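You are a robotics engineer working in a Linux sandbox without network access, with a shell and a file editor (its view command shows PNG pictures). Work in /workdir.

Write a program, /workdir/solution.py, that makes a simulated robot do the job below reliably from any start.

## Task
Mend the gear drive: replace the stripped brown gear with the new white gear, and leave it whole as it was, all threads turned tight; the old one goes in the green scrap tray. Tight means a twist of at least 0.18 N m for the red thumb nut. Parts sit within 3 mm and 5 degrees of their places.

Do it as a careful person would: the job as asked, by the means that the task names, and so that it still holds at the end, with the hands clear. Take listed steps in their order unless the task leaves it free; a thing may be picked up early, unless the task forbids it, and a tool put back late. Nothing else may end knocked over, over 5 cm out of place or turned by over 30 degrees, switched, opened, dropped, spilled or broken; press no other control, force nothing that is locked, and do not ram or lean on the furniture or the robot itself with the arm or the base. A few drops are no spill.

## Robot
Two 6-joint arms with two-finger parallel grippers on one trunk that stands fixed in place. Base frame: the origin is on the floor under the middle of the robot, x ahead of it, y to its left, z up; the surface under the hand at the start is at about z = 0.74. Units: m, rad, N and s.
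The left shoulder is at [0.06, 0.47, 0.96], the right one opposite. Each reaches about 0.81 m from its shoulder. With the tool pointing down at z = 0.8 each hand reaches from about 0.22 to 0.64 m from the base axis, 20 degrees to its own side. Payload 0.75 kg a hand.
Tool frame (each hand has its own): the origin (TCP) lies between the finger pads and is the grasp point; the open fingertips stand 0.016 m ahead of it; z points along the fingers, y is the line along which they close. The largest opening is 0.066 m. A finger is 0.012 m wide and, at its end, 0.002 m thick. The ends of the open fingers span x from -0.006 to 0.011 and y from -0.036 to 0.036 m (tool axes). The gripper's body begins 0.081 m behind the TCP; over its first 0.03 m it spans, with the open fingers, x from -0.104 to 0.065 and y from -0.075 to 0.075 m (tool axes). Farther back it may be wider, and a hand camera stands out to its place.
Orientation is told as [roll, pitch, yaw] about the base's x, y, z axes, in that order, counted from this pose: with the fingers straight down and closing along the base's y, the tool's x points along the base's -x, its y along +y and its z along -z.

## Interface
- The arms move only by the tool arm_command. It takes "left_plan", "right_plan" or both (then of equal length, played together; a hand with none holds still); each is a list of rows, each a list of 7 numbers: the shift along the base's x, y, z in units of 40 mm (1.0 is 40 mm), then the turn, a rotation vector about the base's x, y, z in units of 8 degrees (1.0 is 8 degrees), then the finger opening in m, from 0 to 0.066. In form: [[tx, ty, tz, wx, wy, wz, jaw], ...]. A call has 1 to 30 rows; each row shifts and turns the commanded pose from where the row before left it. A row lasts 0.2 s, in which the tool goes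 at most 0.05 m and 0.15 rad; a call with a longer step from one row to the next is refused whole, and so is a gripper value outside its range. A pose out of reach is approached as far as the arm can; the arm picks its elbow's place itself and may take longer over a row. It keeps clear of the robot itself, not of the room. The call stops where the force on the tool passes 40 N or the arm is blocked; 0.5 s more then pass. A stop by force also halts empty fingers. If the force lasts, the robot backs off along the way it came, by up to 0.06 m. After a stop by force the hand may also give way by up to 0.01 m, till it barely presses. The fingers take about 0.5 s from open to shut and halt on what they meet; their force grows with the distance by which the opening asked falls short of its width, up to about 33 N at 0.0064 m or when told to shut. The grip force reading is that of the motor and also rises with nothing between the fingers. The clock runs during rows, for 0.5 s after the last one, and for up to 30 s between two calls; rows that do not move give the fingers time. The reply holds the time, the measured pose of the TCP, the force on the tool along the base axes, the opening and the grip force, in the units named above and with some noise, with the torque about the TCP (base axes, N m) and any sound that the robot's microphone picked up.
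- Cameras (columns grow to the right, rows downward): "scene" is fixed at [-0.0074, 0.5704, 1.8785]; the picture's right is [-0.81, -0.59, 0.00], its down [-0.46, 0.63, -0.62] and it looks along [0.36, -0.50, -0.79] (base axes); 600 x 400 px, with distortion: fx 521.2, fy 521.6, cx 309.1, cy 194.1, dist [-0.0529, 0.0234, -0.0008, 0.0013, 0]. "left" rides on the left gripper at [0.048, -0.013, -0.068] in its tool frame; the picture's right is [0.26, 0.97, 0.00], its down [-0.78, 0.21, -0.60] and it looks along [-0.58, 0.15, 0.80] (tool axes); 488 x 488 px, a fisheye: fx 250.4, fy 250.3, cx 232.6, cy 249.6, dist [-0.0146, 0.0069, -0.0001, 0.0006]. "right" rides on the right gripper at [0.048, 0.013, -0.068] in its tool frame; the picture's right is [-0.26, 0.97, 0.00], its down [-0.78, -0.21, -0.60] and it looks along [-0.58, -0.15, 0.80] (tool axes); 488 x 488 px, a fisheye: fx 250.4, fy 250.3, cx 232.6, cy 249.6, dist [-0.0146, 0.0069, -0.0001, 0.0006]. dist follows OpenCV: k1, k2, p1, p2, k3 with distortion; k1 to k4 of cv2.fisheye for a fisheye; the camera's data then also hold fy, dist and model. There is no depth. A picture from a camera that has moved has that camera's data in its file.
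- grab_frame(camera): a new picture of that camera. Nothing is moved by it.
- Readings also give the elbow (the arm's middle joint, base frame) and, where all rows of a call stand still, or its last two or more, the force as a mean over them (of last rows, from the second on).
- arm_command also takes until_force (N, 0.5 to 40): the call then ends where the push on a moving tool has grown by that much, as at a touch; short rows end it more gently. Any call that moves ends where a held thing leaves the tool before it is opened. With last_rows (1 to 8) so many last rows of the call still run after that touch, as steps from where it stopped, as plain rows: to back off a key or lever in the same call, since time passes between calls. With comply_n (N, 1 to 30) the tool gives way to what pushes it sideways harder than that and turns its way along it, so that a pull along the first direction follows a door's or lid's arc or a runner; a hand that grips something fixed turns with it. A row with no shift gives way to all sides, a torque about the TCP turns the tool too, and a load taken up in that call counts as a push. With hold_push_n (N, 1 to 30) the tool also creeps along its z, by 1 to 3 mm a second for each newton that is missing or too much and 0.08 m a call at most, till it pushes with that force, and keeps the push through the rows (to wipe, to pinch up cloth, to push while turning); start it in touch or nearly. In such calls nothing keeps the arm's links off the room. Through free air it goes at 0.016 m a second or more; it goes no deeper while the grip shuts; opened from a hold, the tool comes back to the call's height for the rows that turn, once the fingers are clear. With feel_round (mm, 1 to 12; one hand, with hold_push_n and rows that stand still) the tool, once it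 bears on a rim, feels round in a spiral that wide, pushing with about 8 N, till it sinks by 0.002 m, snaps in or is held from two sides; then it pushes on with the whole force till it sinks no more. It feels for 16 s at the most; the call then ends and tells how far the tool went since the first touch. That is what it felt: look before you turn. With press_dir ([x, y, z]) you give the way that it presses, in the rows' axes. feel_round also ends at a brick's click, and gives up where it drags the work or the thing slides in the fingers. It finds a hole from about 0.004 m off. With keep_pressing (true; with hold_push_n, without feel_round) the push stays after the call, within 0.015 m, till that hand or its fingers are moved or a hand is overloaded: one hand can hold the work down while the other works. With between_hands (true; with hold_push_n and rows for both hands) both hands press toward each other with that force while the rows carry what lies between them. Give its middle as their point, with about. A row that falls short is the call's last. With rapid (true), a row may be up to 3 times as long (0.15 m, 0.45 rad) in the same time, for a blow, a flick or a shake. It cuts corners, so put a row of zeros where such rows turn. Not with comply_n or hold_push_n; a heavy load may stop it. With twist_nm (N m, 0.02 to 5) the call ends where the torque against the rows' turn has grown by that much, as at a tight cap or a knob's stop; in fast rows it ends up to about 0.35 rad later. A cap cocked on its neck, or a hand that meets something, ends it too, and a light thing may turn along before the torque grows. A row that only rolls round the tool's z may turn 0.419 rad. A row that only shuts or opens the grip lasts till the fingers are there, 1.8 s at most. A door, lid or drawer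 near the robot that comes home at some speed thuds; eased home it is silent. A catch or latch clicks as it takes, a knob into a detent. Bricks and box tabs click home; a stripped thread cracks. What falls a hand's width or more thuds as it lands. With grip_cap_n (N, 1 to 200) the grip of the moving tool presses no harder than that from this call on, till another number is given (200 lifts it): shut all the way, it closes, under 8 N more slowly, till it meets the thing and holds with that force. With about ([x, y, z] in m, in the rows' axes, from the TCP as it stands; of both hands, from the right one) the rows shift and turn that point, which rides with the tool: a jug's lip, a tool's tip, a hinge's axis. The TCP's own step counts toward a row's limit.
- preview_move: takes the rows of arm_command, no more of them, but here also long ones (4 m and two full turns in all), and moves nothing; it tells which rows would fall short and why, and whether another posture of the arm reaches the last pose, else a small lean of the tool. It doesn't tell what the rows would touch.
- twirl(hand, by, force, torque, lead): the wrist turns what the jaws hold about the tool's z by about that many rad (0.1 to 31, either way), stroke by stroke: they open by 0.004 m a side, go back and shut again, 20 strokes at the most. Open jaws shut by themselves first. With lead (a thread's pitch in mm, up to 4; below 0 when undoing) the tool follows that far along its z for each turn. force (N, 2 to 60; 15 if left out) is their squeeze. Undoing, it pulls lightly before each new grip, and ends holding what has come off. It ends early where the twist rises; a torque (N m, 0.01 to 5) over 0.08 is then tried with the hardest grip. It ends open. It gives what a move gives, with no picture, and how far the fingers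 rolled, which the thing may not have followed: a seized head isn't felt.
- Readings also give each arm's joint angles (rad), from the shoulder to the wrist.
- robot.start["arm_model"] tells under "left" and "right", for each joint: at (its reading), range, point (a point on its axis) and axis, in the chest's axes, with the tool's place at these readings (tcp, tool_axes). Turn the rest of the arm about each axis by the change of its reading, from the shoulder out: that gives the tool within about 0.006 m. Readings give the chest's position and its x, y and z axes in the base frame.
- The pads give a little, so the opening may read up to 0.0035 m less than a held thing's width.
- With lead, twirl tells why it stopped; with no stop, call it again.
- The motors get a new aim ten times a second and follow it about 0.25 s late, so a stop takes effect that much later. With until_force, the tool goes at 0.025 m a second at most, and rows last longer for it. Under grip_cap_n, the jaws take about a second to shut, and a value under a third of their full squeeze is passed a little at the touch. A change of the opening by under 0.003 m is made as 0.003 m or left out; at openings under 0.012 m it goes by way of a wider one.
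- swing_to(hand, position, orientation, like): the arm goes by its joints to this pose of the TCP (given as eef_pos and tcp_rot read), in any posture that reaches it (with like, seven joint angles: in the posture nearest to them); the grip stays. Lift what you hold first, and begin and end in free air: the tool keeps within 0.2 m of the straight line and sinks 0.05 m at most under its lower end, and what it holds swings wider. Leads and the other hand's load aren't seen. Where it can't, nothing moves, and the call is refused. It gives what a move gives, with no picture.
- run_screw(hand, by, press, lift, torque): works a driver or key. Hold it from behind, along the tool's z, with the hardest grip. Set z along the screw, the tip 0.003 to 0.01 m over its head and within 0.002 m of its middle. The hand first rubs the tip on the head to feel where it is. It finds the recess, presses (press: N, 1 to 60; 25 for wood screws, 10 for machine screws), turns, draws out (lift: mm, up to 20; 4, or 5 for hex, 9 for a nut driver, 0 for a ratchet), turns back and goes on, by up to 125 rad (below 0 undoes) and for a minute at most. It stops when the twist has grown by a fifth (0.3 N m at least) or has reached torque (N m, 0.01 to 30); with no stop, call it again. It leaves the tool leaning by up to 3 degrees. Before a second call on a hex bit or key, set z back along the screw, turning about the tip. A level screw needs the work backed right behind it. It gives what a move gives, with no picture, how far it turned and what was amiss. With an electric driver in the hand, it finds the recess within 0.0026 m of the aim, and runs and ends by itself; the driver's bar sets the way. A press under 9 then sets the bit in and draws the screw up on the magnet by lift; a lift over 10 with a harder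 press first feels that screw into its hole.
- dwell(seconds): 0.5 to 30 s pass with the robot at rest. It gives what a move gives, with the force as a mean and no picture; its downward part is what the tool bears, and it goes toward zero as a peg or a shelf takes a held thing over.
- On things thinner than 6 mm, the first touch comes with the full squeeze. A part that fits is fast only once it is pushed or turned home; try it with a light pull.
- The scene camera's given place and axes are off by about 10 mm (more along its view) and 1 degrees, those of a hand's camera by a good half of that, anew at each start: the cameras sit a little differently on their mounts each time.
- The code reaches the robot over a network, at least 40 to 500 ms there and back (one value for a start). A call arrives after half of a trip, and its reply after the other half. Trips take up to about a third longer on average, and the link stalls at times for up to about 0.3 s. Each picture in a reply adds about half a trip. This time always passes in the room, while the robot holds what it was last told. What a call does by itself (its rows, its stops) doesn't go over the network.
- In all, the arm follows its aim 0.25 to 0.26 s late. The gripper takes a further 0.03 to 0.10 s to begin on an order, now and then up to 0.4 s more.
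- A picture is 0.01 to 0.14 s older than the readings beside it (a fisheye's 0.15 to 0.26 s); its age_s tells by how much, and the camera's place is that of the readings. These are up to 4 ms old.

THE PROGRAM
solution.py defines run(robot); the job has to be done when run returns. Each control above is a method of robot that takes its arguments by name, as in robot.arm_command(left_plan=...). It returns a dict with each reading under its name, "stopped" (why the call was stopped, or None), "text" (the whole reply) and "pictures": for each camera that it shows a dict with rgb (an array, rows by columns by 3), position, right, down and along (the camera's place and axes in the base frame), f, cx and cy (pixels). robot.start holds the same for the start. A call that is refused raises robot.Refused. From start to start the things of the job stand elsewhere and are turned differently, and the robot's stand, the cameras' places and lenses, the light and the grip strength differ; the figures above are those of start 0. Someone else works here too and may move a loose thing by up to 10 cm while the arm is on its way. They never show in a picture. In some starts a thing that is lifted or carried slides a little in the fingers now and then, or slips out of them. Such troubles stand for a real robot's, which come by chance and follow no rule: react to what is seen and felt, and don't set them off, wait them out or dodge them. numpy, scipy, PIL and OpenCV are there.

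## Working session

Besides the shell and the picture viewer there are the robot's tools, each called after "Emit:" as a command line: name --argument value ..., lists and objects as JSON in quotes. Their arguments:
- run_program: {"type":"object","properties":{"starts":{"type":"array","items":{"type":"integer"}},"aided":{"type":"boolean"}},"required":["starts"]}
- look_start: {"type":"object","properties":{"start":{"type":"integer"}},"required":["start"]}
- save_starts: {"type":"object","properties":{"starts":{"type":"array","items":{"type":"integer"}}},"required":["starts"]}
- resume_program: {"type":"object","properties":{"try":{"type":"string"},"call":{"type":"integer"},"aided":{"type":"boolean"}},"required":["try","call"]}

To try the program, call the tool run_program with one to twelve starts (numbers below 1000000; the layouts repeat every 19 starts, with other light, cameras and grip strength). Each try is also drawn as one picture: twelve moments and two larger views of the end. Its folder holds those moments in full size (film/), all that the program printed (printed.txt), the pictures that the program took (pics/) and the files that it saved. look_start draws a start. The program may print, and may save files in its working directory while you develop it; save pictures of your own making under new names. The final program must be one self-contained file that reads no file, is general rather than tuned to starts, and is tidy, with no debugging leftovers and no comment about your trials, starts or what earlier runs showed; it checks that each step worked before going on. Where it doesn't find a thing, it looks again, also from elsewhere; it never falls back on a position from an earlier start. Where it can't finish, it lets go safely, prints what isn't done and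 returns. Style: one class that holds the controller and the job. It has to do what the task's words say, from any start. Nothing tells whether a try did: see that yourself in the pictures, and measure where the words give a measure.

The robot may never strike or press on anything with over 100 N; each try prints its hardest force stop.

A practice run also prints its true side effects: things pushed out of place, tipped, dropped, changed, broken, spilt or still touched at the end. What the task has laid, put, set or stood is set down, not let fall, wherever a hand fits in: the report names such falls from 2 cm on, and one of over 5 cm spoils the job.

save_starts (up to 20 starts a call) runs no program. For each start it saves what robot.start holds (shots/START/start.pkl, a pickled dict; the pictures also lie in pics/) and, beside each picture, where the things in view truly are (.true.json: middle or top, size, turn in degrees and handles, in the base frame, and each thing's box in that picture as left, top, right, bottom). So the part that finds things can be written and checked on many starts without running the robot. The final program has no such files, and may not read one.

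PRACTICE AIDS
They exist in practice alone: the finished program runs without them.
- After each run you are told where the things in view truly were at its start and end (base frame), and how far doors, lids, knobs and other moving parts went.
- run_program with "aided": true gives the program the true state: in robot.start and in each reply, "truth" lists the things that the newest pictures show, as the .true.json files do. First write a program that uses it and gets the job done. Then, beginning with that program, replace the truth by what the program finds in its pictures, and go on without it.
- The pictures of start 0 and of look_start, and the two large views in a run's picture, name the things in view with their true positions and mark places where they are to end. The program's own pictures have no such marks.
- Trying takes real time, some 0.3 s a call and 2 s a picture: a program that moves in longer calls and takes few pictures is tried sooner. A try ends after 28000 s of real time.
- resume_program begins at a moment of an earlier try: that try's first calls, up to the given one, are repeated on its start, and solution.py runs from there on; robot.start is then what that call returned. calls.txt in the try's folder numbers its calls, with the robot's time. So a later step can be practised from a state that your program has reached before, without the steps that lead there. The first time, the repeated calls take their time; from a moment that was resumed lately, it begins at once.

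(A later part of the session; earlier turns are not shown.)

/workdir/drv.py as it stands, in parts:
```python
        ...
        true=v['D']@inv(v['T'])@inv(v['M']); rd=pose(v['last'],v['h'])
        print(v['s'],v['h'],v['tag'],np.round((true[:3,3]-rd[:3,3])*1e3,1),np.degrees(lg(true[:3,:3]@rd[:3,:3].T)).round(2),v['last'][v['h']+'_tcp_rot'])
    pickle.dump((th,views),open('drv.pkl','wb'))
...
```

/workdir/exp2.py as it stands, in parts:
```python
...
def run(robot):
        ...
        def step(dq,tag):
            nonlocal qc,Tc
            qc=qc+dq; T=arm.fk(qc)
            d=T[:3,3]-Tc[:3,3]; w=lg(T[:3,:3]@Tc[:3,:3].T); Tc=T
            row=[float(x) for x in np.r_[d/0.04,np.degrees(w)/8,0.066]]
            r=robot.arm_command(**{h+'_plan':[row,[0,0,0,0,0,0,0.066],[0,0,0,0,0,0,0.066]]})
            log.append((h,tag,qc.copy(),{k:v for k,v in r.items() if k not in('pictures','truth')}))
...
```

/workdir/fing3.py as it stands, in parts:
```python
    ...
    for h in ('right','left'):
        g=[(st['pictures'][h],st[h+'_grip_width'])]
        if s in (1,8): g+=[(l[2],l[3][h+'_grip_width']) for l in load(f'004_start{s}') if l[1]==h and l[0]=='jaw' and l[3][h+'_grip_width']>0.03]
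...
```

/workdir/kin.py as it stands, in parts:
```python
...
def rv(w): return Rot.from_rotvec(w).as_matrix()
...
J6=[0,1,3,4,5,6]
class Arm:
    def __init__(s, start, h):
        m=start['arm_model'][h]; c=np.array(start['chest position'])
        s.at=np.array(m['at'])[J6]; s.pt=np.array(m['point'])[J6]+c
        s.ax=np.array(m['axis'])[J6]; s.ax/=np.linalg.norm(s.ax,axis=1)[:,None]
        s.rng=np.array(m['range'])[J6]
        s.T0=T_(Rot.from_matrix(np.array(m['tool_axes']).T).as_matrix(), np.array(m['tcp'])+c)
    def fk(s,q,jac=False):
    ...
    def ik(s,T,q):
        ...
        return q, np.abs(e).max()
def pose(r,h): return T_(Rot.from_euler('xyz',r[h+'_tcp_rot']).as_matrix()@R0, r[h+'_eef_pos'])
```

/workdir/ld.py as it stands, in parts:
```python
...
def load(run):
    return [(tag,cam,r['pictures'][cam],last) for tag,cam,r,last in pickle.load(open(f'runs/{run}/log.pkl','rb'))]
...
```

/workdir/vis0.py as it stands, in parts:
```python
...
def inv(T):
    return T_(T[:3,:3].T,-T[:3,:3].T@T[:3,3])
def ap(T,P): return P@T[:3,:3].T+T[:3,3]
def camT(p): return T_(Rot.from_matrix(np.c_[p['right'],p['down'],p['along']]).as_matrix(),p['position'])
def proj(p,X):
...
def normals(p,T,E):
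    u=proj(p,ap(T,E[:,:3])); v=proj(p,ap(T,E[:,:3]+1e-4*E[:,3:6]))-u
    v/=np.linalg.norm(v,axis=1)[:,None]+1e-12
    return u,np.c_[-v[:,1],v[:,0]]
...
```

View /workdir/v/a.png

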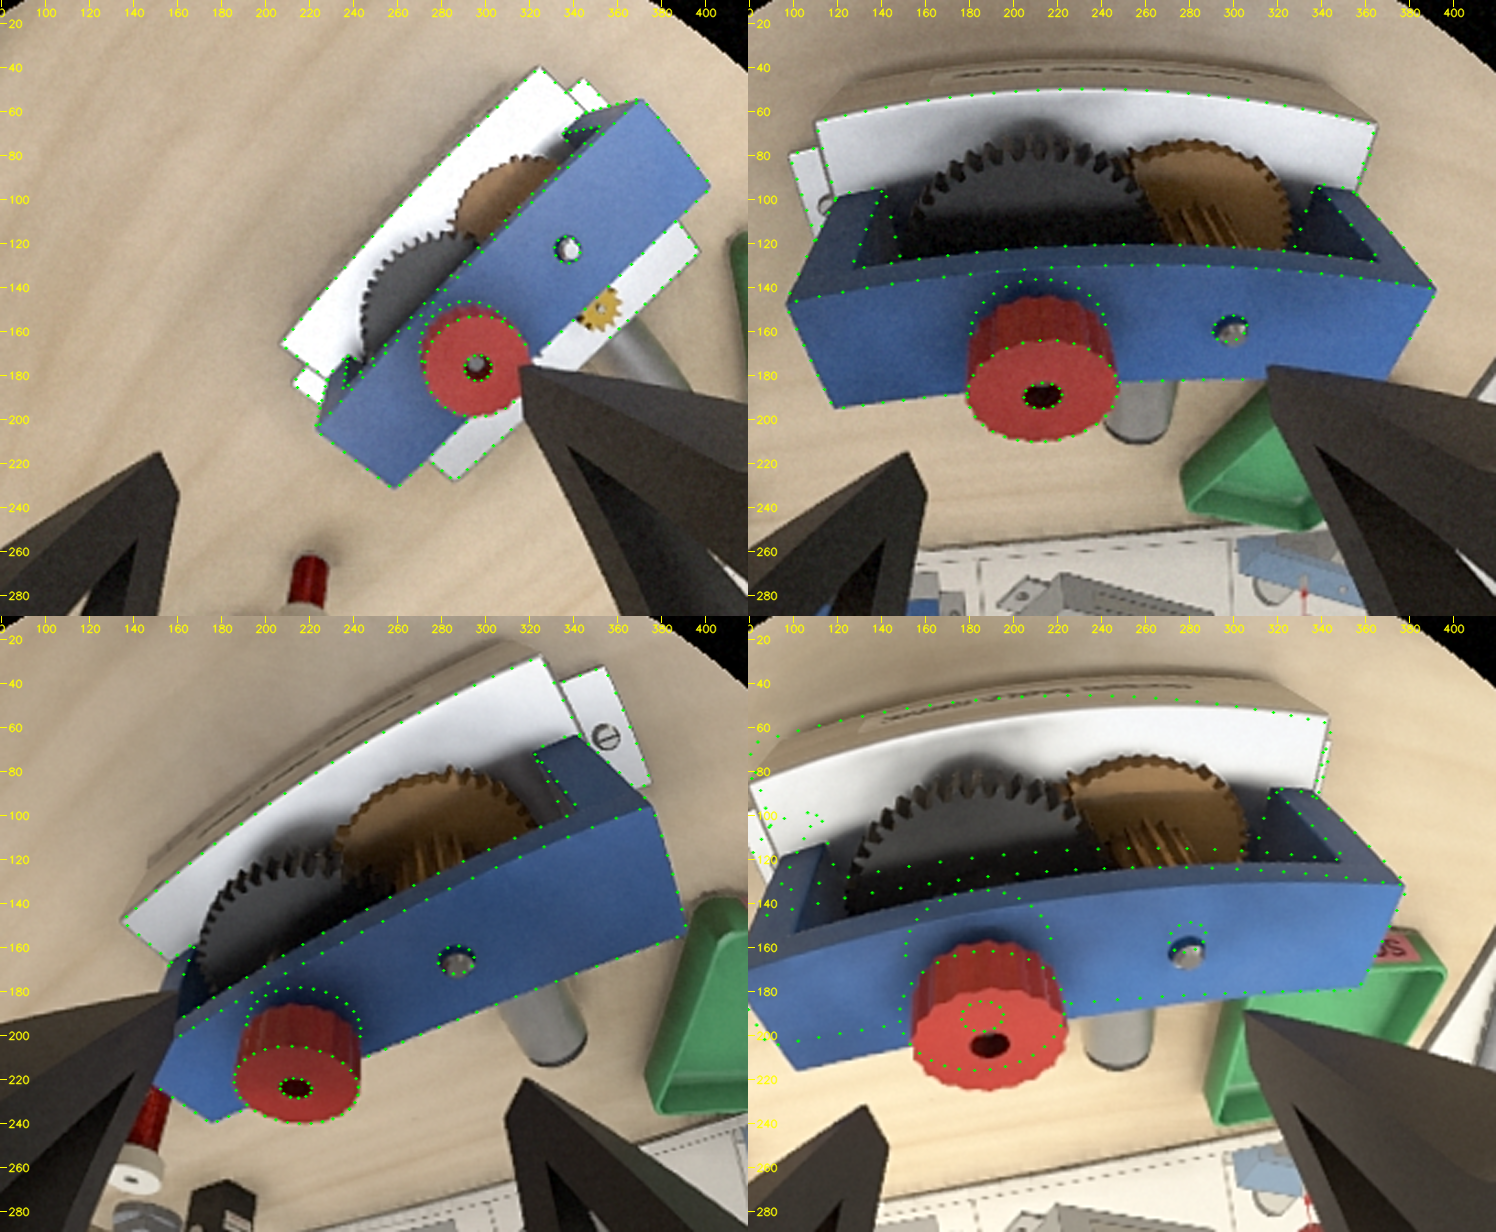

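```bash
cd /workdir; cat > err.py <<'EOF'
from drv import *
th,views=pickle.load(open('drv.pkl','rb'))
for s in (1,8):
    st=pickle.load(open(f'shots/{s}/start.pkl','rb'))
    for h in ('right','left'):
        arm=Arm(st,h); A=[];b=[]
        for i,v in enumerate(views):
            if v['s']!=s or v['h']!=h or i in (21,22): continue
            true=v['D']@inv(v['T'])@inv(v['M']); rd=pose(v['last'],h)
            q,_=arm.ik(rd,np.array(v['last'][h+'_joint angles'])[J6]); F,J=arm.fk(q,True)
            e=np.r_[true[:3,3]-rd[:3,3],lg(true[:3,:3]@rd[:3,:3].T)]
            W=np.diag([1/.0003]*3+[1/.002]*3)
            R=rd[:3,:3]; Z=np.zeros((3,3))
            A.append(W@np.c_[J,np.block([[R,Z],[Z,R]])]); b.append(W@e)
            print('  ',q.round(2),(np.linalg.solve(J,e)).round(3))
        n=len(A); A=np.vstack(A); b=np.concatenate(b)
        P=np.diag(1/np.r_[[.05]*6,[.001]*3,[.005]*3])
        x=np.linalg.lstsq(np.vstack([A,P]),np.r_[b,np.zeros(12)],rcond=None)[0]
        print(s,h,x); print(((b-A@x).reshape(n,6)*[.3,.3,.3,.11,.11,.11]).round(1))
EOF
python3 err.py
```

```text
   [0.91 0.87 0.79 0.   1.5  2.11] [-0.021  0.012 -0.025  0.029  0.042  0.002]
   [0.91 0.88 0.78 0.   1.51 1.52] [-0.021  0.013 -0.026  0.028  0.04   0.002]
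   [0.91 0.88 0.78 0.   1.51 0.92] [-0.021  0.018 -0.034  0.029  0.046  0.002]
   [ 0.91  0.88  0.78 -0.    1.5   0.32] [-0.02   0.018 -0.036  0.03   0.047  0.004]
   [ 0.92  0.88  0.78 -0.    1.51 -0.28] [-0.021  0.02  -0.039  0.033  0.048  0.003]
   [ 0.92  0.74  1.19 -0.01  0.85  0.02] [-0.02   0.006 -0.014  0.032  0.033  0.005]
   [ 1.02  0.75  1.19 -0.42  0.88  0.94] [-0.022  0.008 -0.016  0.038  0.032 -0.004]
   [ 0.88  0.78  0.89  0.16  1.24 -0.56] [-0.02   0.018 -0.036  0.034  0.049  0.006]
1 right [-0.02    0.0139 -0.0192  0.0311  0.0346  0.0036 -0.001   0.0001 -0.0024 -0.0015 -0.0013  0.    ]
[[ 0.2  0.2  0.1 -0.1  0.   0.1]
 [ 0.   0.2 -0.  -0.1 -0.1  0.1]
 [ 0.1  0.1 -0.  -0.2 -0.   0.1]
 [ 0.1 -0.1  0.2 -0.1 -0.  -0. ]
 [ 0.4 -0.1 -0.  -0.1  0.  -0. ]
 [-0.5 -0.4  0.1  0.1 -0.1 -0.1]
 [ 0.2 -0.2 -0.4  0.1  0.2  0.2]
 [-0.1  0.7  0.2 -0.   0.2 -0.1]]
   [ 0.9   0.82  0.93  0.    1.44 -0.3 ] [ 0.027  0.01  -0.018 -0.065 -0.003  0.07 ]
   [ 0.9   0.82  0.93 -0.    1.43  0.29] [ 0.029  0.013 -0.022 -0.072  0.001  0.075]
   [0.9  0.81 0.94 0.   1.43 0.89] [ 0.027  0.013 -0.022 -0.07   0.003  0.07 ]
   [0.9  0.81 0.93 0.   1.44 1.49] [ 0.027  0.009 -0.015 -0.071 -0.001  0.071]
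   [0.9  0.81 0.93 0.   1.43 2.09] [ 0.027  0.011 -0.019 -0.07   0.004  0.073]
   [0.9  0.69 1.29 0.   0.8  0.  ] [ 0.029  0.009 -0.014 -0.071 -0.003  0.075]
   [ 1.    0.69  1.3  -0.43  0.82  0.94] [ 0.026  0.008 -0.013 -0.065 -0.004  0.065]
   [ 0.85  0.71  1.03  0.17  1.18 -0.59] [ 0.028  0.009 -0.016 -0.069 -0.005  0.074]
1 left [ 0.0275  0.0101 -0.0133 -0.068  -0.0043  0.0707 -0.0008  0.     -0.0011 -0.0011 -0.0021 -0.0007]
[[ 0.1  0.1  0.1 -0.1  0.1 -0. ]
 [-0.  -0.1  0.1  0.1 -0.1  0.1]
 [-0.1 -0.1  0.1  0.   0.1 -0.1]
 [-0.   0.2 -0.   0.  -0.1 -0. ]
 [ 0.2 -0.1  0.3  0.1 -0.   0.1]
 [-0.3 -0.1 -0.4  0.1 -0.   0. ]
 [ 0.   0.2 -0.2 -0.   0.1 -0.2]
 [ 0.3 -0.3  0.1 -0.1 -0.1  0.1]]
   [0.91 0.87 0.79 0.   1.51 2.11] [-0.027 -0.008  0.007  0.07   0.011  0.039]
   [0.91 0.88 0.79 0.   1.5  1.52] [-0.026 -0.009  0.008  0.067  0.011  0.04 ]
   [0.91 0.88 0.78 0.   1.51 0.93] [-0.026 -0.009  0.009  0.068  0.008  0.041]
   [0.91 0.88 0.78 0.   1.51 0.32] [-0.026 -0.002 -0.005  0.071  0.016  0.042]
   [ 0.91  0.88  0.78  0.    1.51 -0.28] [-0.026 -0.007  0.004  0.074  0.008  0.041]
   [ 0.88  0.78  0.9   0.15  1.24 -0.56] [-0.026 -0.005 -0.     0.075  0.012  0.041]
8 right [-0.0258 -0.0071  0.0043  0.0724  0.0127  0.0403 -0.0009 -0.0001  0.0002  0.0001 -0.0034  0.0004]
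[[ 0.3  0.1 -0.1  0.1 -0.   0.1]
 [-0.1 -0.3 -0.  -0.1 -0.1  0.1]
 [-0.3 -0.2 -0.  -0.  -0.1  0. ]
 [-0.   0.3 -0.2 -0.1  0.1 -0.1]
 [-0.2  0.  -0.1  0.   0.  -0. ]
 [ 0.3  0.   0.4  0.1  0.1 -0.1]]
   [ 0.9   0.82  0.93 -0.    1.43 -0.3 ] [ 0.012 -0.009  0.009 -0.016 -0.024  0.074]
   [ 0.9   0.81  0.93 -0.    1.43  0.29] [ 0.015 -0.01   0.012 -0.024 -0.026  0.079]
   [0.9  0.81 0.93 0.   1.43 0.89] [ 0.011 -0.004  0.001 -0.019 -0.016  0.073]
   [0.9  0.81 0.93 0.   1.43 1.49] [ 0.013 -0.009  0.011 -0.023 -0.022  0.075]
   [ 0.9   0.81  0.93 -0.    1.43  2.09] [ 0.013 -0.008  0.009 -0.022 -0.019  0.074]
   [ 0.9   0.69  1.29 -0.    0.81  0.  ] [ 0.014 -0.005  0.002 -0.018 -0.019  0.071]
   [ 1.    0.69  1.3  -0.44  0.82  0.95] [ 0.013 -0.007  0.005 -0.019 -0.024  0.07 ]
   [ 0.85  0.71  1.03  0.16  1.18 -0.59] [ 0.013 -0.005  0.003 -0.019 -0.019  0.076]
8 left [ 0.0141 -0.0079  0.0075 -0.0214 -0.0199  0.075  -0.0007  0.      0.0003  0.0013 -0.0018 -0.0008]
[[ 0.1  0.5  0.2 -0.2  0.1  0.1]
 [-0.4  0.2  0.2  0.  -0.2  0.1]
 [ 0.3  0.2 -0.1  0.1  0.3  0. ]
 [-0.1  0.3 -0.1  0.1  0.1 -0. ]
 [-0.   0.2 -0.2  0.1  0.1 -0. ]
 [-0.2 -0.5 -0.1  0.   0.  -0.1]
 [-0.2 -1.   0.3 -0.1  0.  -0.2]
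 [ 0.6  0.2 -0.1 -0.   0.   0.1]]
```

```bash
cd /workdir
cat > an4.py <<'EOF'
import pickle,sys,numpy as np
from kin import *
np.set_printoptions(precision=2,suppress=True,linewidth=170)
D=[];E=[]
for run in ['003_start0','003_start1']:
    st,log=pickle.load(open(f'runs/{run}/log.pkl','rb'))
    for h in ('right','left'):
        arm=Arm(st,h); L=[l for l in log if l[0]==h]
        qc=np.array([l[2] for l in L]); qr=np.array([np.array(l[3][h+'_joint angles'])[J6] for l in L])
        q=np.array([arm.ik(pose(l[3],h),x)[0] for l,x in zip(L,qr)]); e=(qc-q)
        print('half play',(e[[6,7,8,9,10,38,39,40]].mean(0)-e[17:31].mean(0))/2*1e3,'mid',(e[[6,7,8,9,10,38,39,40]].mean(0)+e[17:31].mean(0))/2*1e3)
        r=e[17:31]-e[17:31].mean(0); T,J=arm.fk(q[24],True); c=r@J.T
        a=np.arctan2(T[1,3]-arm.pt[0,1],T[0,3]-.06); Rz=rv([0,0,-a]); D.append(np.c_[c[:,:3]@Rz.T,c[:,3:]@Rz.T]); E.append(r)
D=np.vstack(D)*1e3; E=np.vstack(E)*1e3
print(D.std(0)); print(np.corrcoef(D.T)); print(E.std(0)); print(np.corrcoef(E.T)); print([np.corrcoef(D[1:,i],D[:-1,i])[0,1].round(2) for i in range(6)])
EOF
python3 an4.py
```

```text
half play [  5.06  15.1  -11.21   3.14   4.4    4.88] mid [ -0.7  -22.7   -9.4    1.03  -0.08  -0.2 ]
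half play [ 5.86 12.28 -5.52  3.73  0.02  4.83] mid [  0.52 -23.42  -8.31  -0.76  -0.22   0.58]
half play [ 3.47 13.44 -9.56  2.54  3.83  3.09] mid [ -0.67 -23.24  -9.21  -0.68  -0.97  -0.84]
half play [ 4.69 13.12 -6.7   2.74  0.85  4.46] mid [  0.21 -22.08 -10.06  -0.87  -0.03   0.25]
[0.37 0.59 0.4  2.31 1.77 2.32]
[[ 1.   -0.11  0.07 -0.11 -0.02 -0.11]
 [-0.11  1.   -0.2   0.29 -0.05 -0.03]
 [ 0.07 -0.2   1.   -0.05  0.    0.16]
 [-0.11  0.29 -0.05  1.   -0.23 -0.42]
 [-0.02 -0.05  0.   -0.23  1.   -0.04]
 [-0.11 -0.03  0.16 -0.42 -0.04  1.  ]]
[1.23 1.94 3.51 2.39 3.19 2.26]
[[ 1.   -0.15  0.16 -0.46 -0.16  0.38]
 [-0.15  1.   -0.92  0.17  0.78 -0.12]
 [ 0.16 -0.92  1.   -0.12 -0.9   0.08]
 [-0.46  0.17 -0.12  1.    0.19 -0.09]
 [-0.16  0.78 -0.9   0.19  1.   -0.06]
 [ 0.38 -0.12  0.08 -0.09 -0.06  1.  ]]
[np.float64(0.28), np.float64(0.28), np.float64(0.12), np.float64(0.01), np.float64(0.03), np.float64(-0.3)]
```

```bash
cd /workdir; cat > core.py <<'EOF'
"""Mends the gear drive: swaps the stripped brown gear for the new white one."""
import cv2
import numpy as np
from scipy.spatial import ConvexHull
from scipy.spatial.transform import Rotation

# ---------------------------------------------------------------- geometry


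def turn(vector):
    return cv2.Rodrigues(np.asarray(vector, float))[0]


def turn_vector(matrix):
    return Rotation.from_matrix(matrix).as_rotvec()


def frame(position=(0, 0, 0), rotation=np.eye(3)):
    pose = np.eye(4)
    pose[:3, :3], pose[:3, 3] = rotation, position
    return pose


def upright(x, y, z, yaw=0.0):
    return frame((x, y, z), turn((0, 0, yaw)))


def inverse(pose):
    return frame(-pose[:3, :3].T @ pose[:3, 3], pose[:3, :3].T)


def apply(pose, points):
    return np.asarray(points) @ pose[:3, :3].T + pose[:3, 3]


def shifted(pose, shift):
    return frame(pose[:3, 3] + shift, pose[:3, :3])


def nudge(twist):
    return frame(twist[:3], turn(twist[3:]))


def twist_of(pose):
    return np.r_[pose[:3, 3], turn_vector(pose[:3, :3])]


def difference(goal, pose):
    """Shift and turn, in the outer frame's axes, that take pose to goal."""
    return np.r_[goal[:3, 3] - pose[:3, 3], turn_vector(goal[:3, :3] @ pose[:3, :3].T)]


def moved(pose, step):
    return frame(pose[:3, 3] + step[:3], turn(step[3:]) @ pose[:3, :3])


def line(start, end, count):
    """Edge samples: rows of a point and the edge's direction there."""
    start, along = np.array(start, float), np.subtract(end, start)
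    share = (np.arange(count)[:, None] + 0.5) / count
    return np.c_[start + share * along, np.tile(along / np.linalg.norm(along), (count, 1))]


def rectangle(x0, x1, y0, y1, z, across, along):
    corners = [(x0, y0, z), (x1, y0, z), (x1, y1, z), (x0, y1, z)]
    return np.vstack([line(corners[i], corners[(i + 1) % 4], along if i % 2 else across) for i in range(4)])


def circle(radius, z, count, x=0.0, y=0.0):
    angle = np.arange(count) * 2 * np.pi / count
    cos, sin, zero = np.cos(angle), np.sin(angle), np.zeros(count)
    return np.c_[x + radius * cos, y + radius * sin, z + zero, -sin, cos, zero]


def box(x0, x1, y0, y1, z0, z1):
    """A convex solid, as the planes that bound it."""
    return np.c_[np.vstack([np.eye(3), -np.eye(3)]), [-x1, -y1, -z1, x0, y0, z0]]


def drum(radius, z0, z1, x=0.0, y=0.0):
    outward = circle(1, 0, 24)[:, :3]
    return np.vstack([np.c_[outward, -radius - outward[:, :2] @ [x, y]], [0, 0, 1, -z1], [0, 0, -1, z0]])


def behind(solid, eye, points, margin):
    """Which points the solid, grown by margin, hides from the eye."""
    at_point = points @ solid[:, :3].T + solid[:, 3] - margin
    at_eye = solid[:, :3] @ eye + solid[:, 3] - margin
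    crossing = at_point / (at_point - at_eye + 1e-12)
    enters = np.where(at_point > 0, np.where(at_eye > 0, 2, crossing), 0).max(1)
    leaves = np.where((at_eye > 0) & (at_point <= 0), crossing, 1).min(1)
    return enters < leaves


def sample(image, pixels):
    pixels = pixels.astype(np.float32)
    return cv2.remap(image, pixels[..., 0], pixels[..., 1], cv2.INTER_LINEAR, borderMode=cv2.BORDER_REPLICATE)


# ---------------------------------------------------------------- the robot
HANDS = ("left", "right")
JOINTS = [0, 1, 3, 4, 5, 6]
DOWN = np.diag([-1.0, 1.0, -1.0])
OPEN = 0.066
JOINT_PLAY = np.array([0.0045, 0.0135, 0.008, 0.003, 0.002, 0.004])
JOINT_SAG = np.array([0.0, -0.022, -0.009, 0.0, 0.0, 0.0])
JOINT_DOUBT = np.array([0.025, 0.012, 0.015, 0.06, 0.035, 0.06])
MOUNT_DOUBT = np.array([0.005, 0.004, 0.006, 0.007, 0.007, 0.007])
VIEW_NOISE = np.diag(np.array([0.0003] * 3 + [0.002] * 3) ** 2)
FINGER_EDGES = np.vstack([line((-0.0013, -0.0001, 0.015), (0.0095, 0.0, 0.0152), 7)[1:-1],
                          line((-0.0247, 0.0063, -0.05), (-0.0013, -0.0001, 0.015), 24)[:-1],
                          line((0.0086, 0.0024, 0.0141), (0.0155, 0.0169, -0.02), 18)])
FINGER_BODY = ConvexHull([(0.0097, 0, 0.0152), (-0.0013, 0, 0.015), (0.0097, 0.002, 0.0152),
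                          (-0.0247, 0.0063, -0.05), (0.0155, 0.018, -0.02), (0.02, 0.03, -0.04),
                          (0.029, 0.006, -0.045), (0.029, 0.04, -0.045), (-0.03, 0.04, -0.07),
                          (-0.03, 0.01, -0.08), (0.02, 0.04, -0.08)]).equations

# ---------------------------------------------------------------- the things
TABLE_Z = 0.74
BASE_HEIGHT = 0.03
SHAFT_Y = 0.0187
SEATS = {"nut": (0, -SHAFT_Y, 0.0437), "bridge": (0, 0, 0), "black": (0, -SHAFT_Y, 0),
         "brown": (0, SHAFT_Y, 0), "white": (0, SHAFT_Y, 0)}
EDGES = {
    "base": np.vstack([rectangle(-0.035, 0.0483, -0.0648, 0.0648, 0, 18, 28)] + [
        line(a, b, n) for s in (1, -1) for a, b, n in (
            ((-0.0195, s * 0.065, -0.0267), (-0.0195, s * 0.0845, -0.0267), 4),
            ((0.0192, s * 0.065, -0.0267), (0.0192, s * 0.0845, -0.0267), 4),
            ((-0.0195, s * 0.0845, -0.0267), (0.0192, s * 0.0845, -0.0267), 7))]),
    "bridge": np.vstack([rectangle(-0.0149, 0.0149, -0.064, 0.064, 0.0437, 7, 28),
                         circle(0.0035, 0.0437, 10, y=SHAFT_Y), circle(0.0035, 0.0437, 10, y=-SHAFT_Y)]
                        + [line((x, -0.0525, 0.0367), (x, 0.0525, 0.0367), 20) for x in (-0.0149, 0.0149)]
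                        + [line((x, s * y, 0), (x, s * y, z), 6) for x in (-0.0149, 0.0149) for s in (1, -1)
                           for y, z in ((0.064, 0.0437), (0.0525, 0.0367))]
                        + [rectangle(-0.0149, 0.0149, s * 0.0525, s * 0.064, 0, 5, 2) for s in (1, -1)]),
    "nut": np.vstack([circle(0.0126, 0.0163, 30), circle(0.0032, 0.0163, 12), circle(0.0126, 0.004, 30)]),
}
CLUSTER = [drum(0.0245, 0, 0.008), drum(0.009, 0, 0.033)]
SOLIDS = {
    "base": [box(-0.035, 0.0483, -0.0648, 0.0648, -0.03, 0), drum(0.003, 0, 0.046, y=SHAFT_Y),
             drum(0.003, 0, 0.056, y=-SHAFT_Y)],
    "bridge": [box(-0.0149, 0.0149, -0.064, 0.064, 0.0367, 0.0437), box(-0.0149, 0.0149, -0.064, -0.0525, 0, 0.0437),
               box(-0.0149, 0.0149, 0.0525, 0.064, 0, 0.0437)],
    "nut": [drum(0.0126, 0.004, 0.0163)],
    "black": [drum(0.029, 0.009, 0.018), drum(0.009, 0, 0.035)],
    "brown": CLUSTER, "white": CLUSTER,
}


class Unfinished(Exception):
    """A step of the job could not be done."""


class GearMender:
    def __init__(self, robot):
        self.robot = robot
        self.reply = robot.start
        self.arm = {hand: self.arm_model(hand) for hand in HANDS}
        self.jaw = {hand: OPEN for hand in HANDS}
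        self.lag = {hand: np.zeros(6) for hand in HANDS}
        self.told_mount = {hand: inverse(self.read_pose(hand)) @ self.told_camera(robot.start["pictures"][hand])
                           for hand in HANDS}
        # Unknowns: for each hand six joint offsets and six mount errors, then the drive's x, y, z and yaw.
        self.prior = np.r_[np.zeros(26), TABLE_Z + BASE_HEIGHT, 0.0]
        self.prior_weight = np.diag(np.r_[JOINT_DOUBT, MOUNT_DOUBT, JOINT_DOUBT, MOUNT_DOUBT, 0.03, 0.03, 0.002, 0.2] ** -2.0)
        self.state = self.prior.copy()
        self.covariance = np.linalg.inv(self.prior_weight)
        self.sightings = []
        self.seated = {"nut", "bridge", "black", "brown"}
        self.loose = {}
        self.held = {hand: None for hand in HANDS}

    # ------------------------------------------------------------ kinematics
    def arm_model(self, hand):
        model, chest = self.reply["arm_model"][hand], np.array(self.reply["chest position"])
        axes = np.array(model["axis"])[JOINTS]
        tool = Rotation.from_matrix(np.array(model["tool_axes"]).T).as_matrix()
        return {"at": np.array(model["at"])[JOINTS], "points": np.array(model["point"])[JOINTS] + chest,
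                "axes": axes / np.linalg.norm(axes, axis=1)[:, None], "range": np.array(model["range"])[JOINTS],
                "tool": frame(model["tcp"] + chest, tool)}

    def forward(self, hand, joints):
        """The tool's pose at these joint angles, and its Jacobian."""
        arm, pose, axes, points = self.arm[hand], np.eye(4), [], []
        for axis, point, angle in zip(arm["axes"], arm["points"], joints - arm["at"]):
            axes.append(pose[:3, :3] @ axis)
            points.append(apply(pose, point))
            rotation = turn(axis * angle)
            pose = pose @ frame(point - rotation @ point, rotation)
        pose = pose @ arm["tool"]
        return pose, np.vstack([np.cross(axes, pose[:3, 3] - points).T, np.transpose(axes)])

    def solve(self, hand, goal, joints):
        """Joint angles near the given ones for this pose, and how far they miss it."""
        low, high = self.arm[hand]["range"].T
        for _ in range(30):
            pose, jacobian = self.forward(hand, joints)
            error = difference(goal, pose)
            if np.abs(error).max() < 1e-6:
                break
            step = np.linalg.solve(jacobian.T @ jacobian + 1e-6 * np.eye(6), jacobian.T @ error)
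            joints = np.clip(joints + step * min(1, 0.4 / np.abs(step).max()), low, high)
        return joints, np.abs(error).max()

    def read_pose(self, hand):
        rotation = Rotation.from_euler("xyz", self.reply[hand + "_tcp_rot"]).as_matrix()
        return frame(self.reply[hand + "_eef_pos"], rotation @ DOWN)

    def read_joints(self, hand, pose=None):
        rough = np.array(self.reply[hand + "_joint angles"])[JOINTS]
        return self.solve(hand, self.read_pose(hand) if pose is None else pose, rough)[0]

    def offsets(self, hand):
        return self.state[12 * HANDS.index(hand):][:6]

    def mount(self, hand):
        return moved(self.told_mount[hand], self.state[12 * HANDS.index(hand) + 6:][:6])

    def tool(self, hand, joints=None):
        """Where the tool truly is."""
        return self.forward(hand, (self.read_joints(hand) if joints is None else joints) + self.offsets(hand))[0]

    def drive(self):
        return upright(*self.state[24:])

    def seat(self, part):
        return self.drive() @ frame(SEATS[part])

    # ------------------------------------------------------------ motion
    def call(self, control, **arguments):
        self.reply = getattr(self.robot, control)(**arguments)
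        return self.reply

    def rows_to(self, hand, goal, stride, gain=1.0):
        """Rows along a straight line, with each joint's aim led by its friction play."""
        joints, offsets, lag = self.read_joints(hand), self.offsets(hand), self.lag[hand]
        start = self.tool(hand, joints)
        way = gain * difference(goal, start)
        count = int(min(28, max(1, np.ceil(np.linalg.norm(way[:3]) / stride), np.ceil(np.linalg.norm(way[3:]) / 0.12))))
        aim, rows = self.forward(hand, joints + JOINT_SAG + lag)[0], []
        for index in range(1, count + 1):
            following = self.solve(hand, moved(start, way * index / count), joints + offsets)[0] - offsets
            change = following - joints
            lag = lag + np.clip(np.abs(change) / 0.0012, 0, 1) ** 2 * (np.sign(change) * JOINT_PLAY - lag)
            joints, before = following, aim
            aim = self.forward(hand, joints + JOINT_SAG + lag)[0]
            rows.append(difference(aim, before))
        return rows, joints + lag

    def play(self, hand, steps, rest=0, **options):
        plan = [[*(step[:3] / 0.04).tolist(), *(np.degrees(step[3:]) / 8).tolist(), float(self.jaw[hand])]
                for step in list(steps) + [np.zeros(6)] * rest]
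        return self.call("arm_command", **{hand + "_plan": plan}, **options)

    def move(self, hand, goal, stride=0.025, gain=1.0, rest=2, **options):
        rows, aim = self.rows_to(hand, goal, stride, gain)
        self.play(hand, rows, rest, **options)
        lag = np.clip(aim - self.read_joints(hand), -JOINT_PLAY, JOINT_PLAY)
        self.lag[hand] = np.zeros(6) if self.reply["stopped"] else lag
        return self.reply["stopped"]

    def settle(self, hand, goal, near=0.0005, tries=8):
        """Moves to the goal and corrects till the tool is that near it."""
        for attempt in range(tries):
            error = difference(goal, self.tool(hand))
            if max(np.linalg.norm(error[:2]), abs(error[2]) / 2, np.linalg.norm(error[3:]) * 0.05) < near:
                return True
            self.move(hand, goal, gain=1.0 if attempt < 2 else 0.8)
        return False

    def set_jaw(self, hand, opening, **options):
        self.jaw[hand] = opening
        self.play(hand, [], 1, **options)
        return self.reply[hand + "_grip_width"]

    # ------------------------------------------------------------ pictures
    @staticmethod
    def told_camera(picture):
        axes = np.c_[picture["right"], picture["down"], picture["along"]]
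        return frame(picture["position"], Rotation.from_matrix(axes).as_matrix())

    def look(self, hand):
        return self.view_of(hand, self.robot.grab_frame(camera=hand)["pictures"][hand])

    def view_of(self, hand, picture):
        pose = self.told_camera(picture) @ inverse(self.told_mount[hand])
        return dict(picture, hand=hand, joints=self.read_joints(hand, pose), jaw=self.reply[hand + "_grip_width"],
                    image=cv2.GaussianBlur(picture["rgb"].astype(np.float32), (0, 0), 0.6))

    def camera(self, view):
        return self.tool(view["hand"], view["joints"]) @ self.mount(view["hand"])

    @staticmethod
    def project(view, points):
        """Pixels of points given in a hand camera's frame."""
        radius = np.hypot(points[..., 0], points[..., 1]) + 1e-12
        angle = np.arctan2(radius, points[..., 2])
        scale = angle * np.polyval([*view["dist"][::-1], 1], angle ** 2) / radius
        return points[..., :2] * scale[..., None] * [view["f"], view["fy"]] + [view["cx"], view["cy"]]

    def things(self, view):
        """The pose of each known thing at the moment of a view."""
        poses = {"base": self.drive(), **{part: self.seat(part) for part in self.seated}, **self.loose}
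        if self.held[view["hand"]]:
            part, grip = self.held[view["hand"]]
            poses[part] = self.tool(view["hand"], view["joints"]) @ grip
        return poses

    def visible(self, view, points, things):
        """Which points (camera frame) lie in the picture and behind neither a finger nor a thing."""
        pixels = self.project(view, points)
        height, width = view["image"].shape[:2]
        seen = (pixels > 6).all(1) & (pixels < [width - 7, height - 7]).all(1)
        seen &= np.arctan2(np.hypot(*points[:, :2].T), points[:, 2]) < 1.05
        mount = self.mount(view["hand"])
        for side in (1, -1):
            to_finger = frame((0, -view["jaw"] / 2, 0), np.diag([1, side, 1])) @ mount
            seen &= ~behind(FINGER_BODY, to_finger[:3, 3], apply(to_finger, points), 0.001)
        for name, pose in things.items():
            to_thing = inverse(pose)
            for solid in SOLIDS.get(name, ()):
                seen &= ~behind(solid, to_thing[:3, 3], apply(to_thing, points), -0.0004)
        return seen

    def linearise(self, view, pose, edges):
        """Pixels and normals of edge samples, and how a twist of the pose moves them along the normals."""
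        points = apply(pose, edges[:, :3])
        pixels = self.project(view, points)
        slope = np.stack([self.project(view, points + 1e-5 * axis) - pixels for axis in pose[:3, :3].T], -1) / 1e-5
        tangent = np.einsum("nij,nj->ni", slope, edges[:, 3:6])
        normal = tangent[:, ::-1] * [-1, 1] / (np.linalg.norm(tangent, axis=1)[:, None] + 1e-9)
        push = np.einsum("ni,nij->nj", normal, slope)
        return pixels, normal, np.c_[push, np.cross(edges[:, :3], push)]

    @staticmethod
    def edge_peaks(image, pixels, normal, reach):
        """Offsets along the normals, and the strength of the edge that peaks at each (0 for none)."""
        offsets = np.arange(-reach - 1, reach + 1.01, 0.5)
        grid = pixels[:, None] + offsets[None, :, None] * normal[:, None]
        tangent = (normal[:, ::-1] * [1, -1])[:, None]
        profile = sum(sample(image, grid + side * tangent) for side in (-1.2, 0, 1.2)) / 3
        profile = profile.reshape(*grid.shape[:2], -1)
        slope = np.linalg.norm(profile[:, 2:] - profile[:, :-2], axis=2)
        before, here, after = slope[:, :-2], slope[:, 1:-1], slope[:, 2:]
        peak = (here >= before) & (here > after)
        shift = 0.25 * (before - after) / np.minimum(before - 2 * here + after, -1e-6)
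        return offsets[2:-2] + peak * shift, peak * here ** 2 / (here ** 2 + 64)

    def fit(self, view, pose, doubt, edges, starts=1, image=None):
        """Fits edge samples to the picture, from a pose (camera frame) with this covariance.

        Gives the pose, the share of samples that lie on an edge, and the fit's normal equations."""
        image = view["image"] if image is None else image
        weight = np.linalg.inv(doubt)
        pixels, normal, slope = self.linearise(view, pose, edges)
        spread = np.sqrt(np.einsum("ni,ij,nj->n", slope, doubt, slope).mean())
        twists = np.zeros((1, 6))
        if starts > 1:
            reach = min(40, int(3 * spread) + 3)
            offsets, strength = self.edge_peaks(image, pixels, normal, reach)
            grid = np.arange(-reach, reach + 0.1, 0.5)
            width = max(1.0, spread / 4)
            field = (strength[:, None] * np.exp(-0.5 * ((grid[:, None] - offsets[:, None]) / width) ** 2)).max(2)
            random = np.random.default_rng(0).multivariate_normal(np.zeros(6), 1.5 * doubt, 3000)
            cells = np.clip(np.rint(2 * (random @ slope.T + reach)).astype(int), 0, len(grid) - 1)
            merit = field[np.arange(len(edges)), cells].sum(1)
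            twists = np.vstack([twists, random[np.argsort(-merit)[:starts - 1]]])
            spread = spread / 2
        best = None
        for twist in twists:
            for width in np.geomspace(np.clip(spread, 1.2, 8), 0.8, 7):
                pixels, normal, slope = self.linearise(view, pose @ nudge(twist), edges)
                offsets, strength = self.edge_peaks(image, pixels, normal, int(2.5 * width) + 1)
                match = strength * np.exp(-0.5 * (offsets / width) ** 2)
                pick = np.arange(len(edges)), match.argmax(1)
                trust = strength[pick] / (1 + (offsets[pick] / width) ** 2) ** 2 / max(width, 1.0) ** 2
                matrix, vector = slope.T @ (trust[:, None] * slope), slope.T @ (trust * offsets[pick])
                step = np.linalg.solve(matrix + weight, vector - weight @ twist)
                twist, vector = twist + step, vector - matrix @ step
            merit = match[pick].sum() - 0.25 * twist @ weight @ twist
            if best is None or merit > best[0]:
                best = merit, pose @ nudge(twist), match[pick].mean(), matrix, vector
        return best[1:]

    # ------------------------------------------------------------ calibration
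    def calibrate_mount(self, view):
        """Finds the camera's place on its gripper from the outlines of the open fingers."""
        hand = view["hand"]
        finger = FINGER_EDGES + [0, view["jaw"] / 2, 0, 0, 0, 0]
        edges = np.vstack([finger, finger * [1, -1, 1, -1, 1, -1]])
        to_camera = inverse(self.told_mount[hand])
        shade = np.log(cv2.GaussianBlur(view["image"].mean(2), (0, 0), 1.5) + 10)
        normal, shift = self.linearise(view, to_camera, edges)[1], np.zeros(3)
        for step, count in ((0.002, 8), (0.0005, 4)):
            shifts = shift + step * np.stack(np.meshgrid(*[np.arange(-count, count + 1)] * 3), -1).reshape(-1, 3)
            pixels = self.project(view, apply(to_camera, edges[None, :, :3] + shifts[:, None]))
            contrast = sample(shade, pixels + 3 * normal) - sample(shade, pixels - 3 * normal)
            shift = shifts[np.clip(FINGER_SIDE * contrast, -0.8, 0.8).mean(1).argmax()]
        doubt = np.diag(np.array([0.002] * 3 + [0.008] * 3) ** 2)
        pose, share, matrix, vector = self.fit(view, to_camera @ frame(shift), doubt, edges)
        if share > 0.6:
            self.add_sighting(view, "fingers", pose, matrix, vector)
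        return share

    def predict(self, hand, joints, what):
        """The pose of the drive or the fingers in the camera, and its slope by the unknowns."""
        first, slope = 12 * HANDS.index(hand), np.zeros((6, len(self.state)))
        tool, jacobian = self.forward(hand, joints + self.offsets(hand))
        camera = tool @ self.mount(hand)
        thing = self.drive() if what == "drive" else tool

        def carried(motion, origin):
            spin = motion[3:].T
            return np.vstack([motion[:3] + np.cross(spin, thing[:3, 3] - origin).T, spin.T])

        slope[:, first + 6:first + 12] = -carried(np.kron(np.eye(2), tool[:3, :3]), camera[:3, 3])
        if what == "drive":
            slope[:, first:first + 6] = -carried(jacobian, tool[:3, 3])
            slope[[0, 1, 2, 5], [24, 25, 26, 27]] = 1
        return inverse(camera) @ thing, np.kron(np.eye(2), thing[:3, :3].T) @ slope

    def add_sighting(self, view, what, pose, matrix, vector):
        """Adds a fitted pose to the evidence, and solves for all unknowns again."""
        soften = np.linalg.inv(np.eye(6) + matrix @ VIEW_NOISE)
        self.sightings.append((view["hand"], view["joints"], what, pose, soften @ matrix, soften @ vector))
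        for _ in range(3 if len(self.sightings) < 8 else 1):
            total, pull = self.prior_weight.copy(), self.prior_weight @ (self.prior - self.state)
            for hand, joints, kind, seen, weight, lean in self.sightings:
                expected, slope = self.predict(hand, joints, kind)
                total += slope.T @ weight @ slope
                pull += slope.T @ (lean - weight @ twist_of(inverse(seen) @ expected))
            self.covariance = np.linalg.inv(total)
            self.state = self.state + self.covariance @ pull

    def sight_drive(self, view, starts=6):
        """Fits the drive in a view and, where that holds, learns from it."""
        pose, slope = self.predict(view["hand"], view["joints"], "drive")
        doubt = slope @ self.covariance @ slope.T + 4 * VIEW_NOISE
        edges = np.vstack([EDGES["base"]] + [EDGES[part] + [*SEATS[part], 0, 0, 0]
                                             for part in sorted(self.seated) if part in EDGES])
        to_drive, poses, found = inverse(self.drive()), self.things(view), pose
        for attempt in range(2):
            things = {name: found @ to_drive @ place for name, place in poses.items()}
            shown = edges[self.visible(view, apply(found, edges[:, :3]), things)]
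            if len(shown) < 25:
                return 0.0
            found, share, matrix, vector = self.fit(view, found, doubt, shown, 1 if attempt else starts)
        self.note("drive", view, found, shown, share, pose)
        if share > 0.5:
            self.add_sighting(view, "drive", found, matrix, vector)
        return share

    def note(self, *a):
        pass

    @staticmethod
    def pointing(yaw, lean=0.0):
        """The tool's axes when it faces along yaw and its fingers lean forward by that much."""
        return turn((0, 0, yaw)) @ turn((0, -lean, 0)) @ DOWN
FINGER_SIDE = 1
EOF
cat > dev.py <<'EOF'
import pickle, os, sys, time
np.set_printoptions(precision=4, suppress=True, linewidth=170)
class Dev(GearMender):
    def note(self, what, view, pose, edges, share, before=None):
        self.count = getattr(self, 'count', 0) + 1
        d = '' if before is None else (twist_of(inverse(before) @ pose) * [1e3, 1e3, 1e3, 57.3, 57.3, 57.3]).round(1)
        print(f'  fit {self.count} {what} n={len(edges)} share={share:.2f} {d}')
        if getattr(self, 'draw', True):
            im = cv2.resize(view['rgb'][..., ::-1], None, fx=2, fy=2, interpolation=cv2.INTER_CUBIC)
            for u in self.project(view, apply(pose, edges[:, :3])):
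                cv2.circle(im, (int((2 * u[0] + .5) * 8), int((2 * u[1] + .5) * 8)), 8, (0, 255, 0), -1, cv2.LINE_AA, 3)
            os.makedirs('fits', exist_ok=True); cv2.imwrite(f'fits/{self.count:03d}_{what}.jpg', im)
    def look(self, hand):
        v = super().look(hand)
        self.views = getattr(self, 'views', [])
        self.views.append(({k: x for k, x in v.items() if k != 'image'}, self.snapshot(False)))
        return v
    def snapshot(self, full=True):
        import copy
        keys = [k for k in self.__dict__ if k not in ('robot', 'views', 'reply') and (full or k != 'sightings')]
        d = copy.deepcopy({k: self.__dict__[k] for k in keys})
        d['reply'] = {k: x for k, x in self.reply.items() if k not in ('pictures', 'text')}
        return d
    def mark(self, name):
        pickle.dump(self.snapshot(), open(f'mark_{name}.pkl', 'wb')); print('MARK', name, 't', self.reply['time_s'])
    def dump(self):
        pickle.dump(getattr(self, 'views', []), open('views.pkl', 'wb'))
    @classmethod
    def restore(cls, robot, path):
        s = cls.__new__(cls); s.__dict__.update(pickle.load(open(path, 'rb')) if isinstance(path, str) else path); s.robot = robot
        if robot is not None: s.reply = robot.start
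        return s
    def show(self, hand, tag='', goal=None):
        r = self.reply; T = self.tool(hand)
        e = '' if goal is None else 'err ' + str((difference(goal, T) * [1e3, 1e3, 1e3, 57.3, 57.3, 57.3]).round(1))
        print(tag, 't', r['time_s'], (apply(inverse(self.drive()), T[:3, 3]) * 1e3).round(1), e, 'F', r[hand + '_force'], 'Mz', r[hand + '_moment'][2], 'g', r[hand + '_grip_width'], r[hand + '_finger_force'], r['stopped'] or '')
    def said(self):
        known = ('time_s', 'left_', 'right_', 'chest', 'left joints', 'right joints')
        print('   said:', [l for l in self.reply['text'].split('\n') if not l.startswith(known)])
EOF
cat > t1.py <<'EOF'
exec(open('core.py').read()); exec(open('dev.py').read())
class R: pass
for FINGER_SIDE in (1,-1):
  for s in (0,1,4,8):
    r=R(); r.start=pickle.load(open(f'shots/{s}/start.pkl','rb')); m=Dev(r); m.draw=False
    t=time.time()
    print([round(m.calibrate_mount(m.view_of(h,r.start['pictures'][h])),2) for h in HANDS], m.state[6:12], m.state[18:24], time.time()-t)
EOF
python3 t1.py 2>&1 | tail -20
```

```text
[np.float64(0.28), np.float64(0.19)] [0. 0. 0. 0. 0. 0.] [0. 0. 0. 0. 0. 0.] 0.10595345497131348
[np.float64(0.19), np.float64(0.17)] [0. 0. 0. 0. 0. 0.] [0. 0. 0. 0. 0. 0.] 0.0808570384979248
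[np.float64(0.22), np.float64(0.12)] [0. 0. 0. 0. 0. 0.] [0. 0. 0. 0. 0. 0.] 0.08529305458068848
[np.float64(0.16), np.float64(0.14)] [0. 0. 0. 0. 0. 0.] [0. 0. 0. 0. 0. 0.] 0.08280587196350098
[np.float64(0.94), np.float64(0.95)] [ 0.0083 -0.0002 -0.0077 -0.0039  0.0006 -0.0072] [ 0.0036  0.0025 -0.0046 -0.0016  0.0013 -0.0079] 0.08475160598754883
[np.float64(0.96), np.float64(0.93)] [ 0.0013 -0.0024 -0.0054 -0.0062 -0.0026 -0.0058] [-0.0019 -0.001  -0.0037  0.0026  0.0006 -0.0016] 0.08475041389465332
[np.float64(0.93), np.float64(0.92)] [-0.0054 -0.0015  0.0082 -0.0042  0.0016  0.0019] [-0.0037 -0.0001 -0.001   0.0008  0.      0.0032] 0.08532357215881348
[np.float64(0.97), np.float64(0.95)] [ 0.0018  0.0004  0.0065 -0.0026 -0.0037 -0.0007] [-0.0007  0.005   0.0051 -0.0012 -0.0051  0.0035] 0.08528494834899902
```

```bash
cd /workdir; sed -i 's/FINGER_SIDE \* contrast/contrast/; /^FINGER_SIDE/d; s/contrast = sample(shade, pixels + 3 \* normal) - sample(shade, pixels - 3 \* normal)/contrast = sample(shade, pixels - 3 * normal) - sample(shade, pixels + 3 * normal)/' core.py
cat > exp4.py <<'EOF'
def run(robot):
    m = Dev(robot)
    try: job(m, robot)
    finally: m.dump()
def truth(m,*names):
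    for t in m.reply.get('truth',[]):
        if any(n in t['name'] for n in names): print('   T', t['name'], t.get('centre'), t.get('yaw'), t.get('tilt'))
def job(m, robot):
    for h in HANDS: print(m.calibrate_mount(m.view_of(h, robot.start['pictures'][h])))
    b = [t for t in robot.start['truth'] if t['name'] == 'blue bridge'][0]['centre']
    m.prior[24:26] = m.state[24:26] = b[:2]
    m.prior_weight[24,24]=m.prior_weight[25,25]=0.001**-2; m.prior_weight[27,27]=0.002**-2
    m.covariance=np.linalg.inv(np.linalg.inv(m.covariance)+np.diag(np.r_[np.zeros(24),1e6,1e6,0,1e5]))
    h = 'right'
    m.call('swing_to', hand='left', position=[0.28, 0.36, 1.0], orientation=[0, 0, 0])
    for d, yaw, lean in (((-0.02,-0.02,0.17),0.3,0), ((0,-0.02,0.12),1.2,0.0), ((0,0,0.09),0.0,0.4), ((0,0,0.09),1.2,0.45), ((0,-0.02,0.09),-0.6,0), ((0,-0.02,0.09),0.6,0)):
        g = frame(apply(m.drive(), d), m.pointing(yaw, lean))
        m.move(h, g, stride=0.04); m.show(h, 'survey', g)
        m.sight_drive(m.look(h))
    print(m.state, np.sqrt(np.diag(m.covariance)))
    g = m.seat('nut') @ frame((0,0,0.0175), m.pointing(0.6))
    m.set_jaw(h, 0.042)
    for dz in (0.025, 0.0):
        gg = shifted(g, (0,0,dz))
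        for i in range(5):
            m.move(h, gg, stride=0.01); m.show(h, 'nut', gg)
        m.sight_drive(m.look(h))
    m.settle(h, g); m.show(h,'nut',g)
    m.mark('atnut')
    for i in range(4):
        m.call('twirl', hand=h, by=-6.28, lead=-1.0); m.said(); m.show(h, 'twirl'); m.look(h); truth(m,'red thumb')
        if m.reply[h+'_finger_force']>3: break
    m.mark('nutoff')
EOF
cat core.py dev.py exp4.py > solution.py
```

```text
(no output)
```

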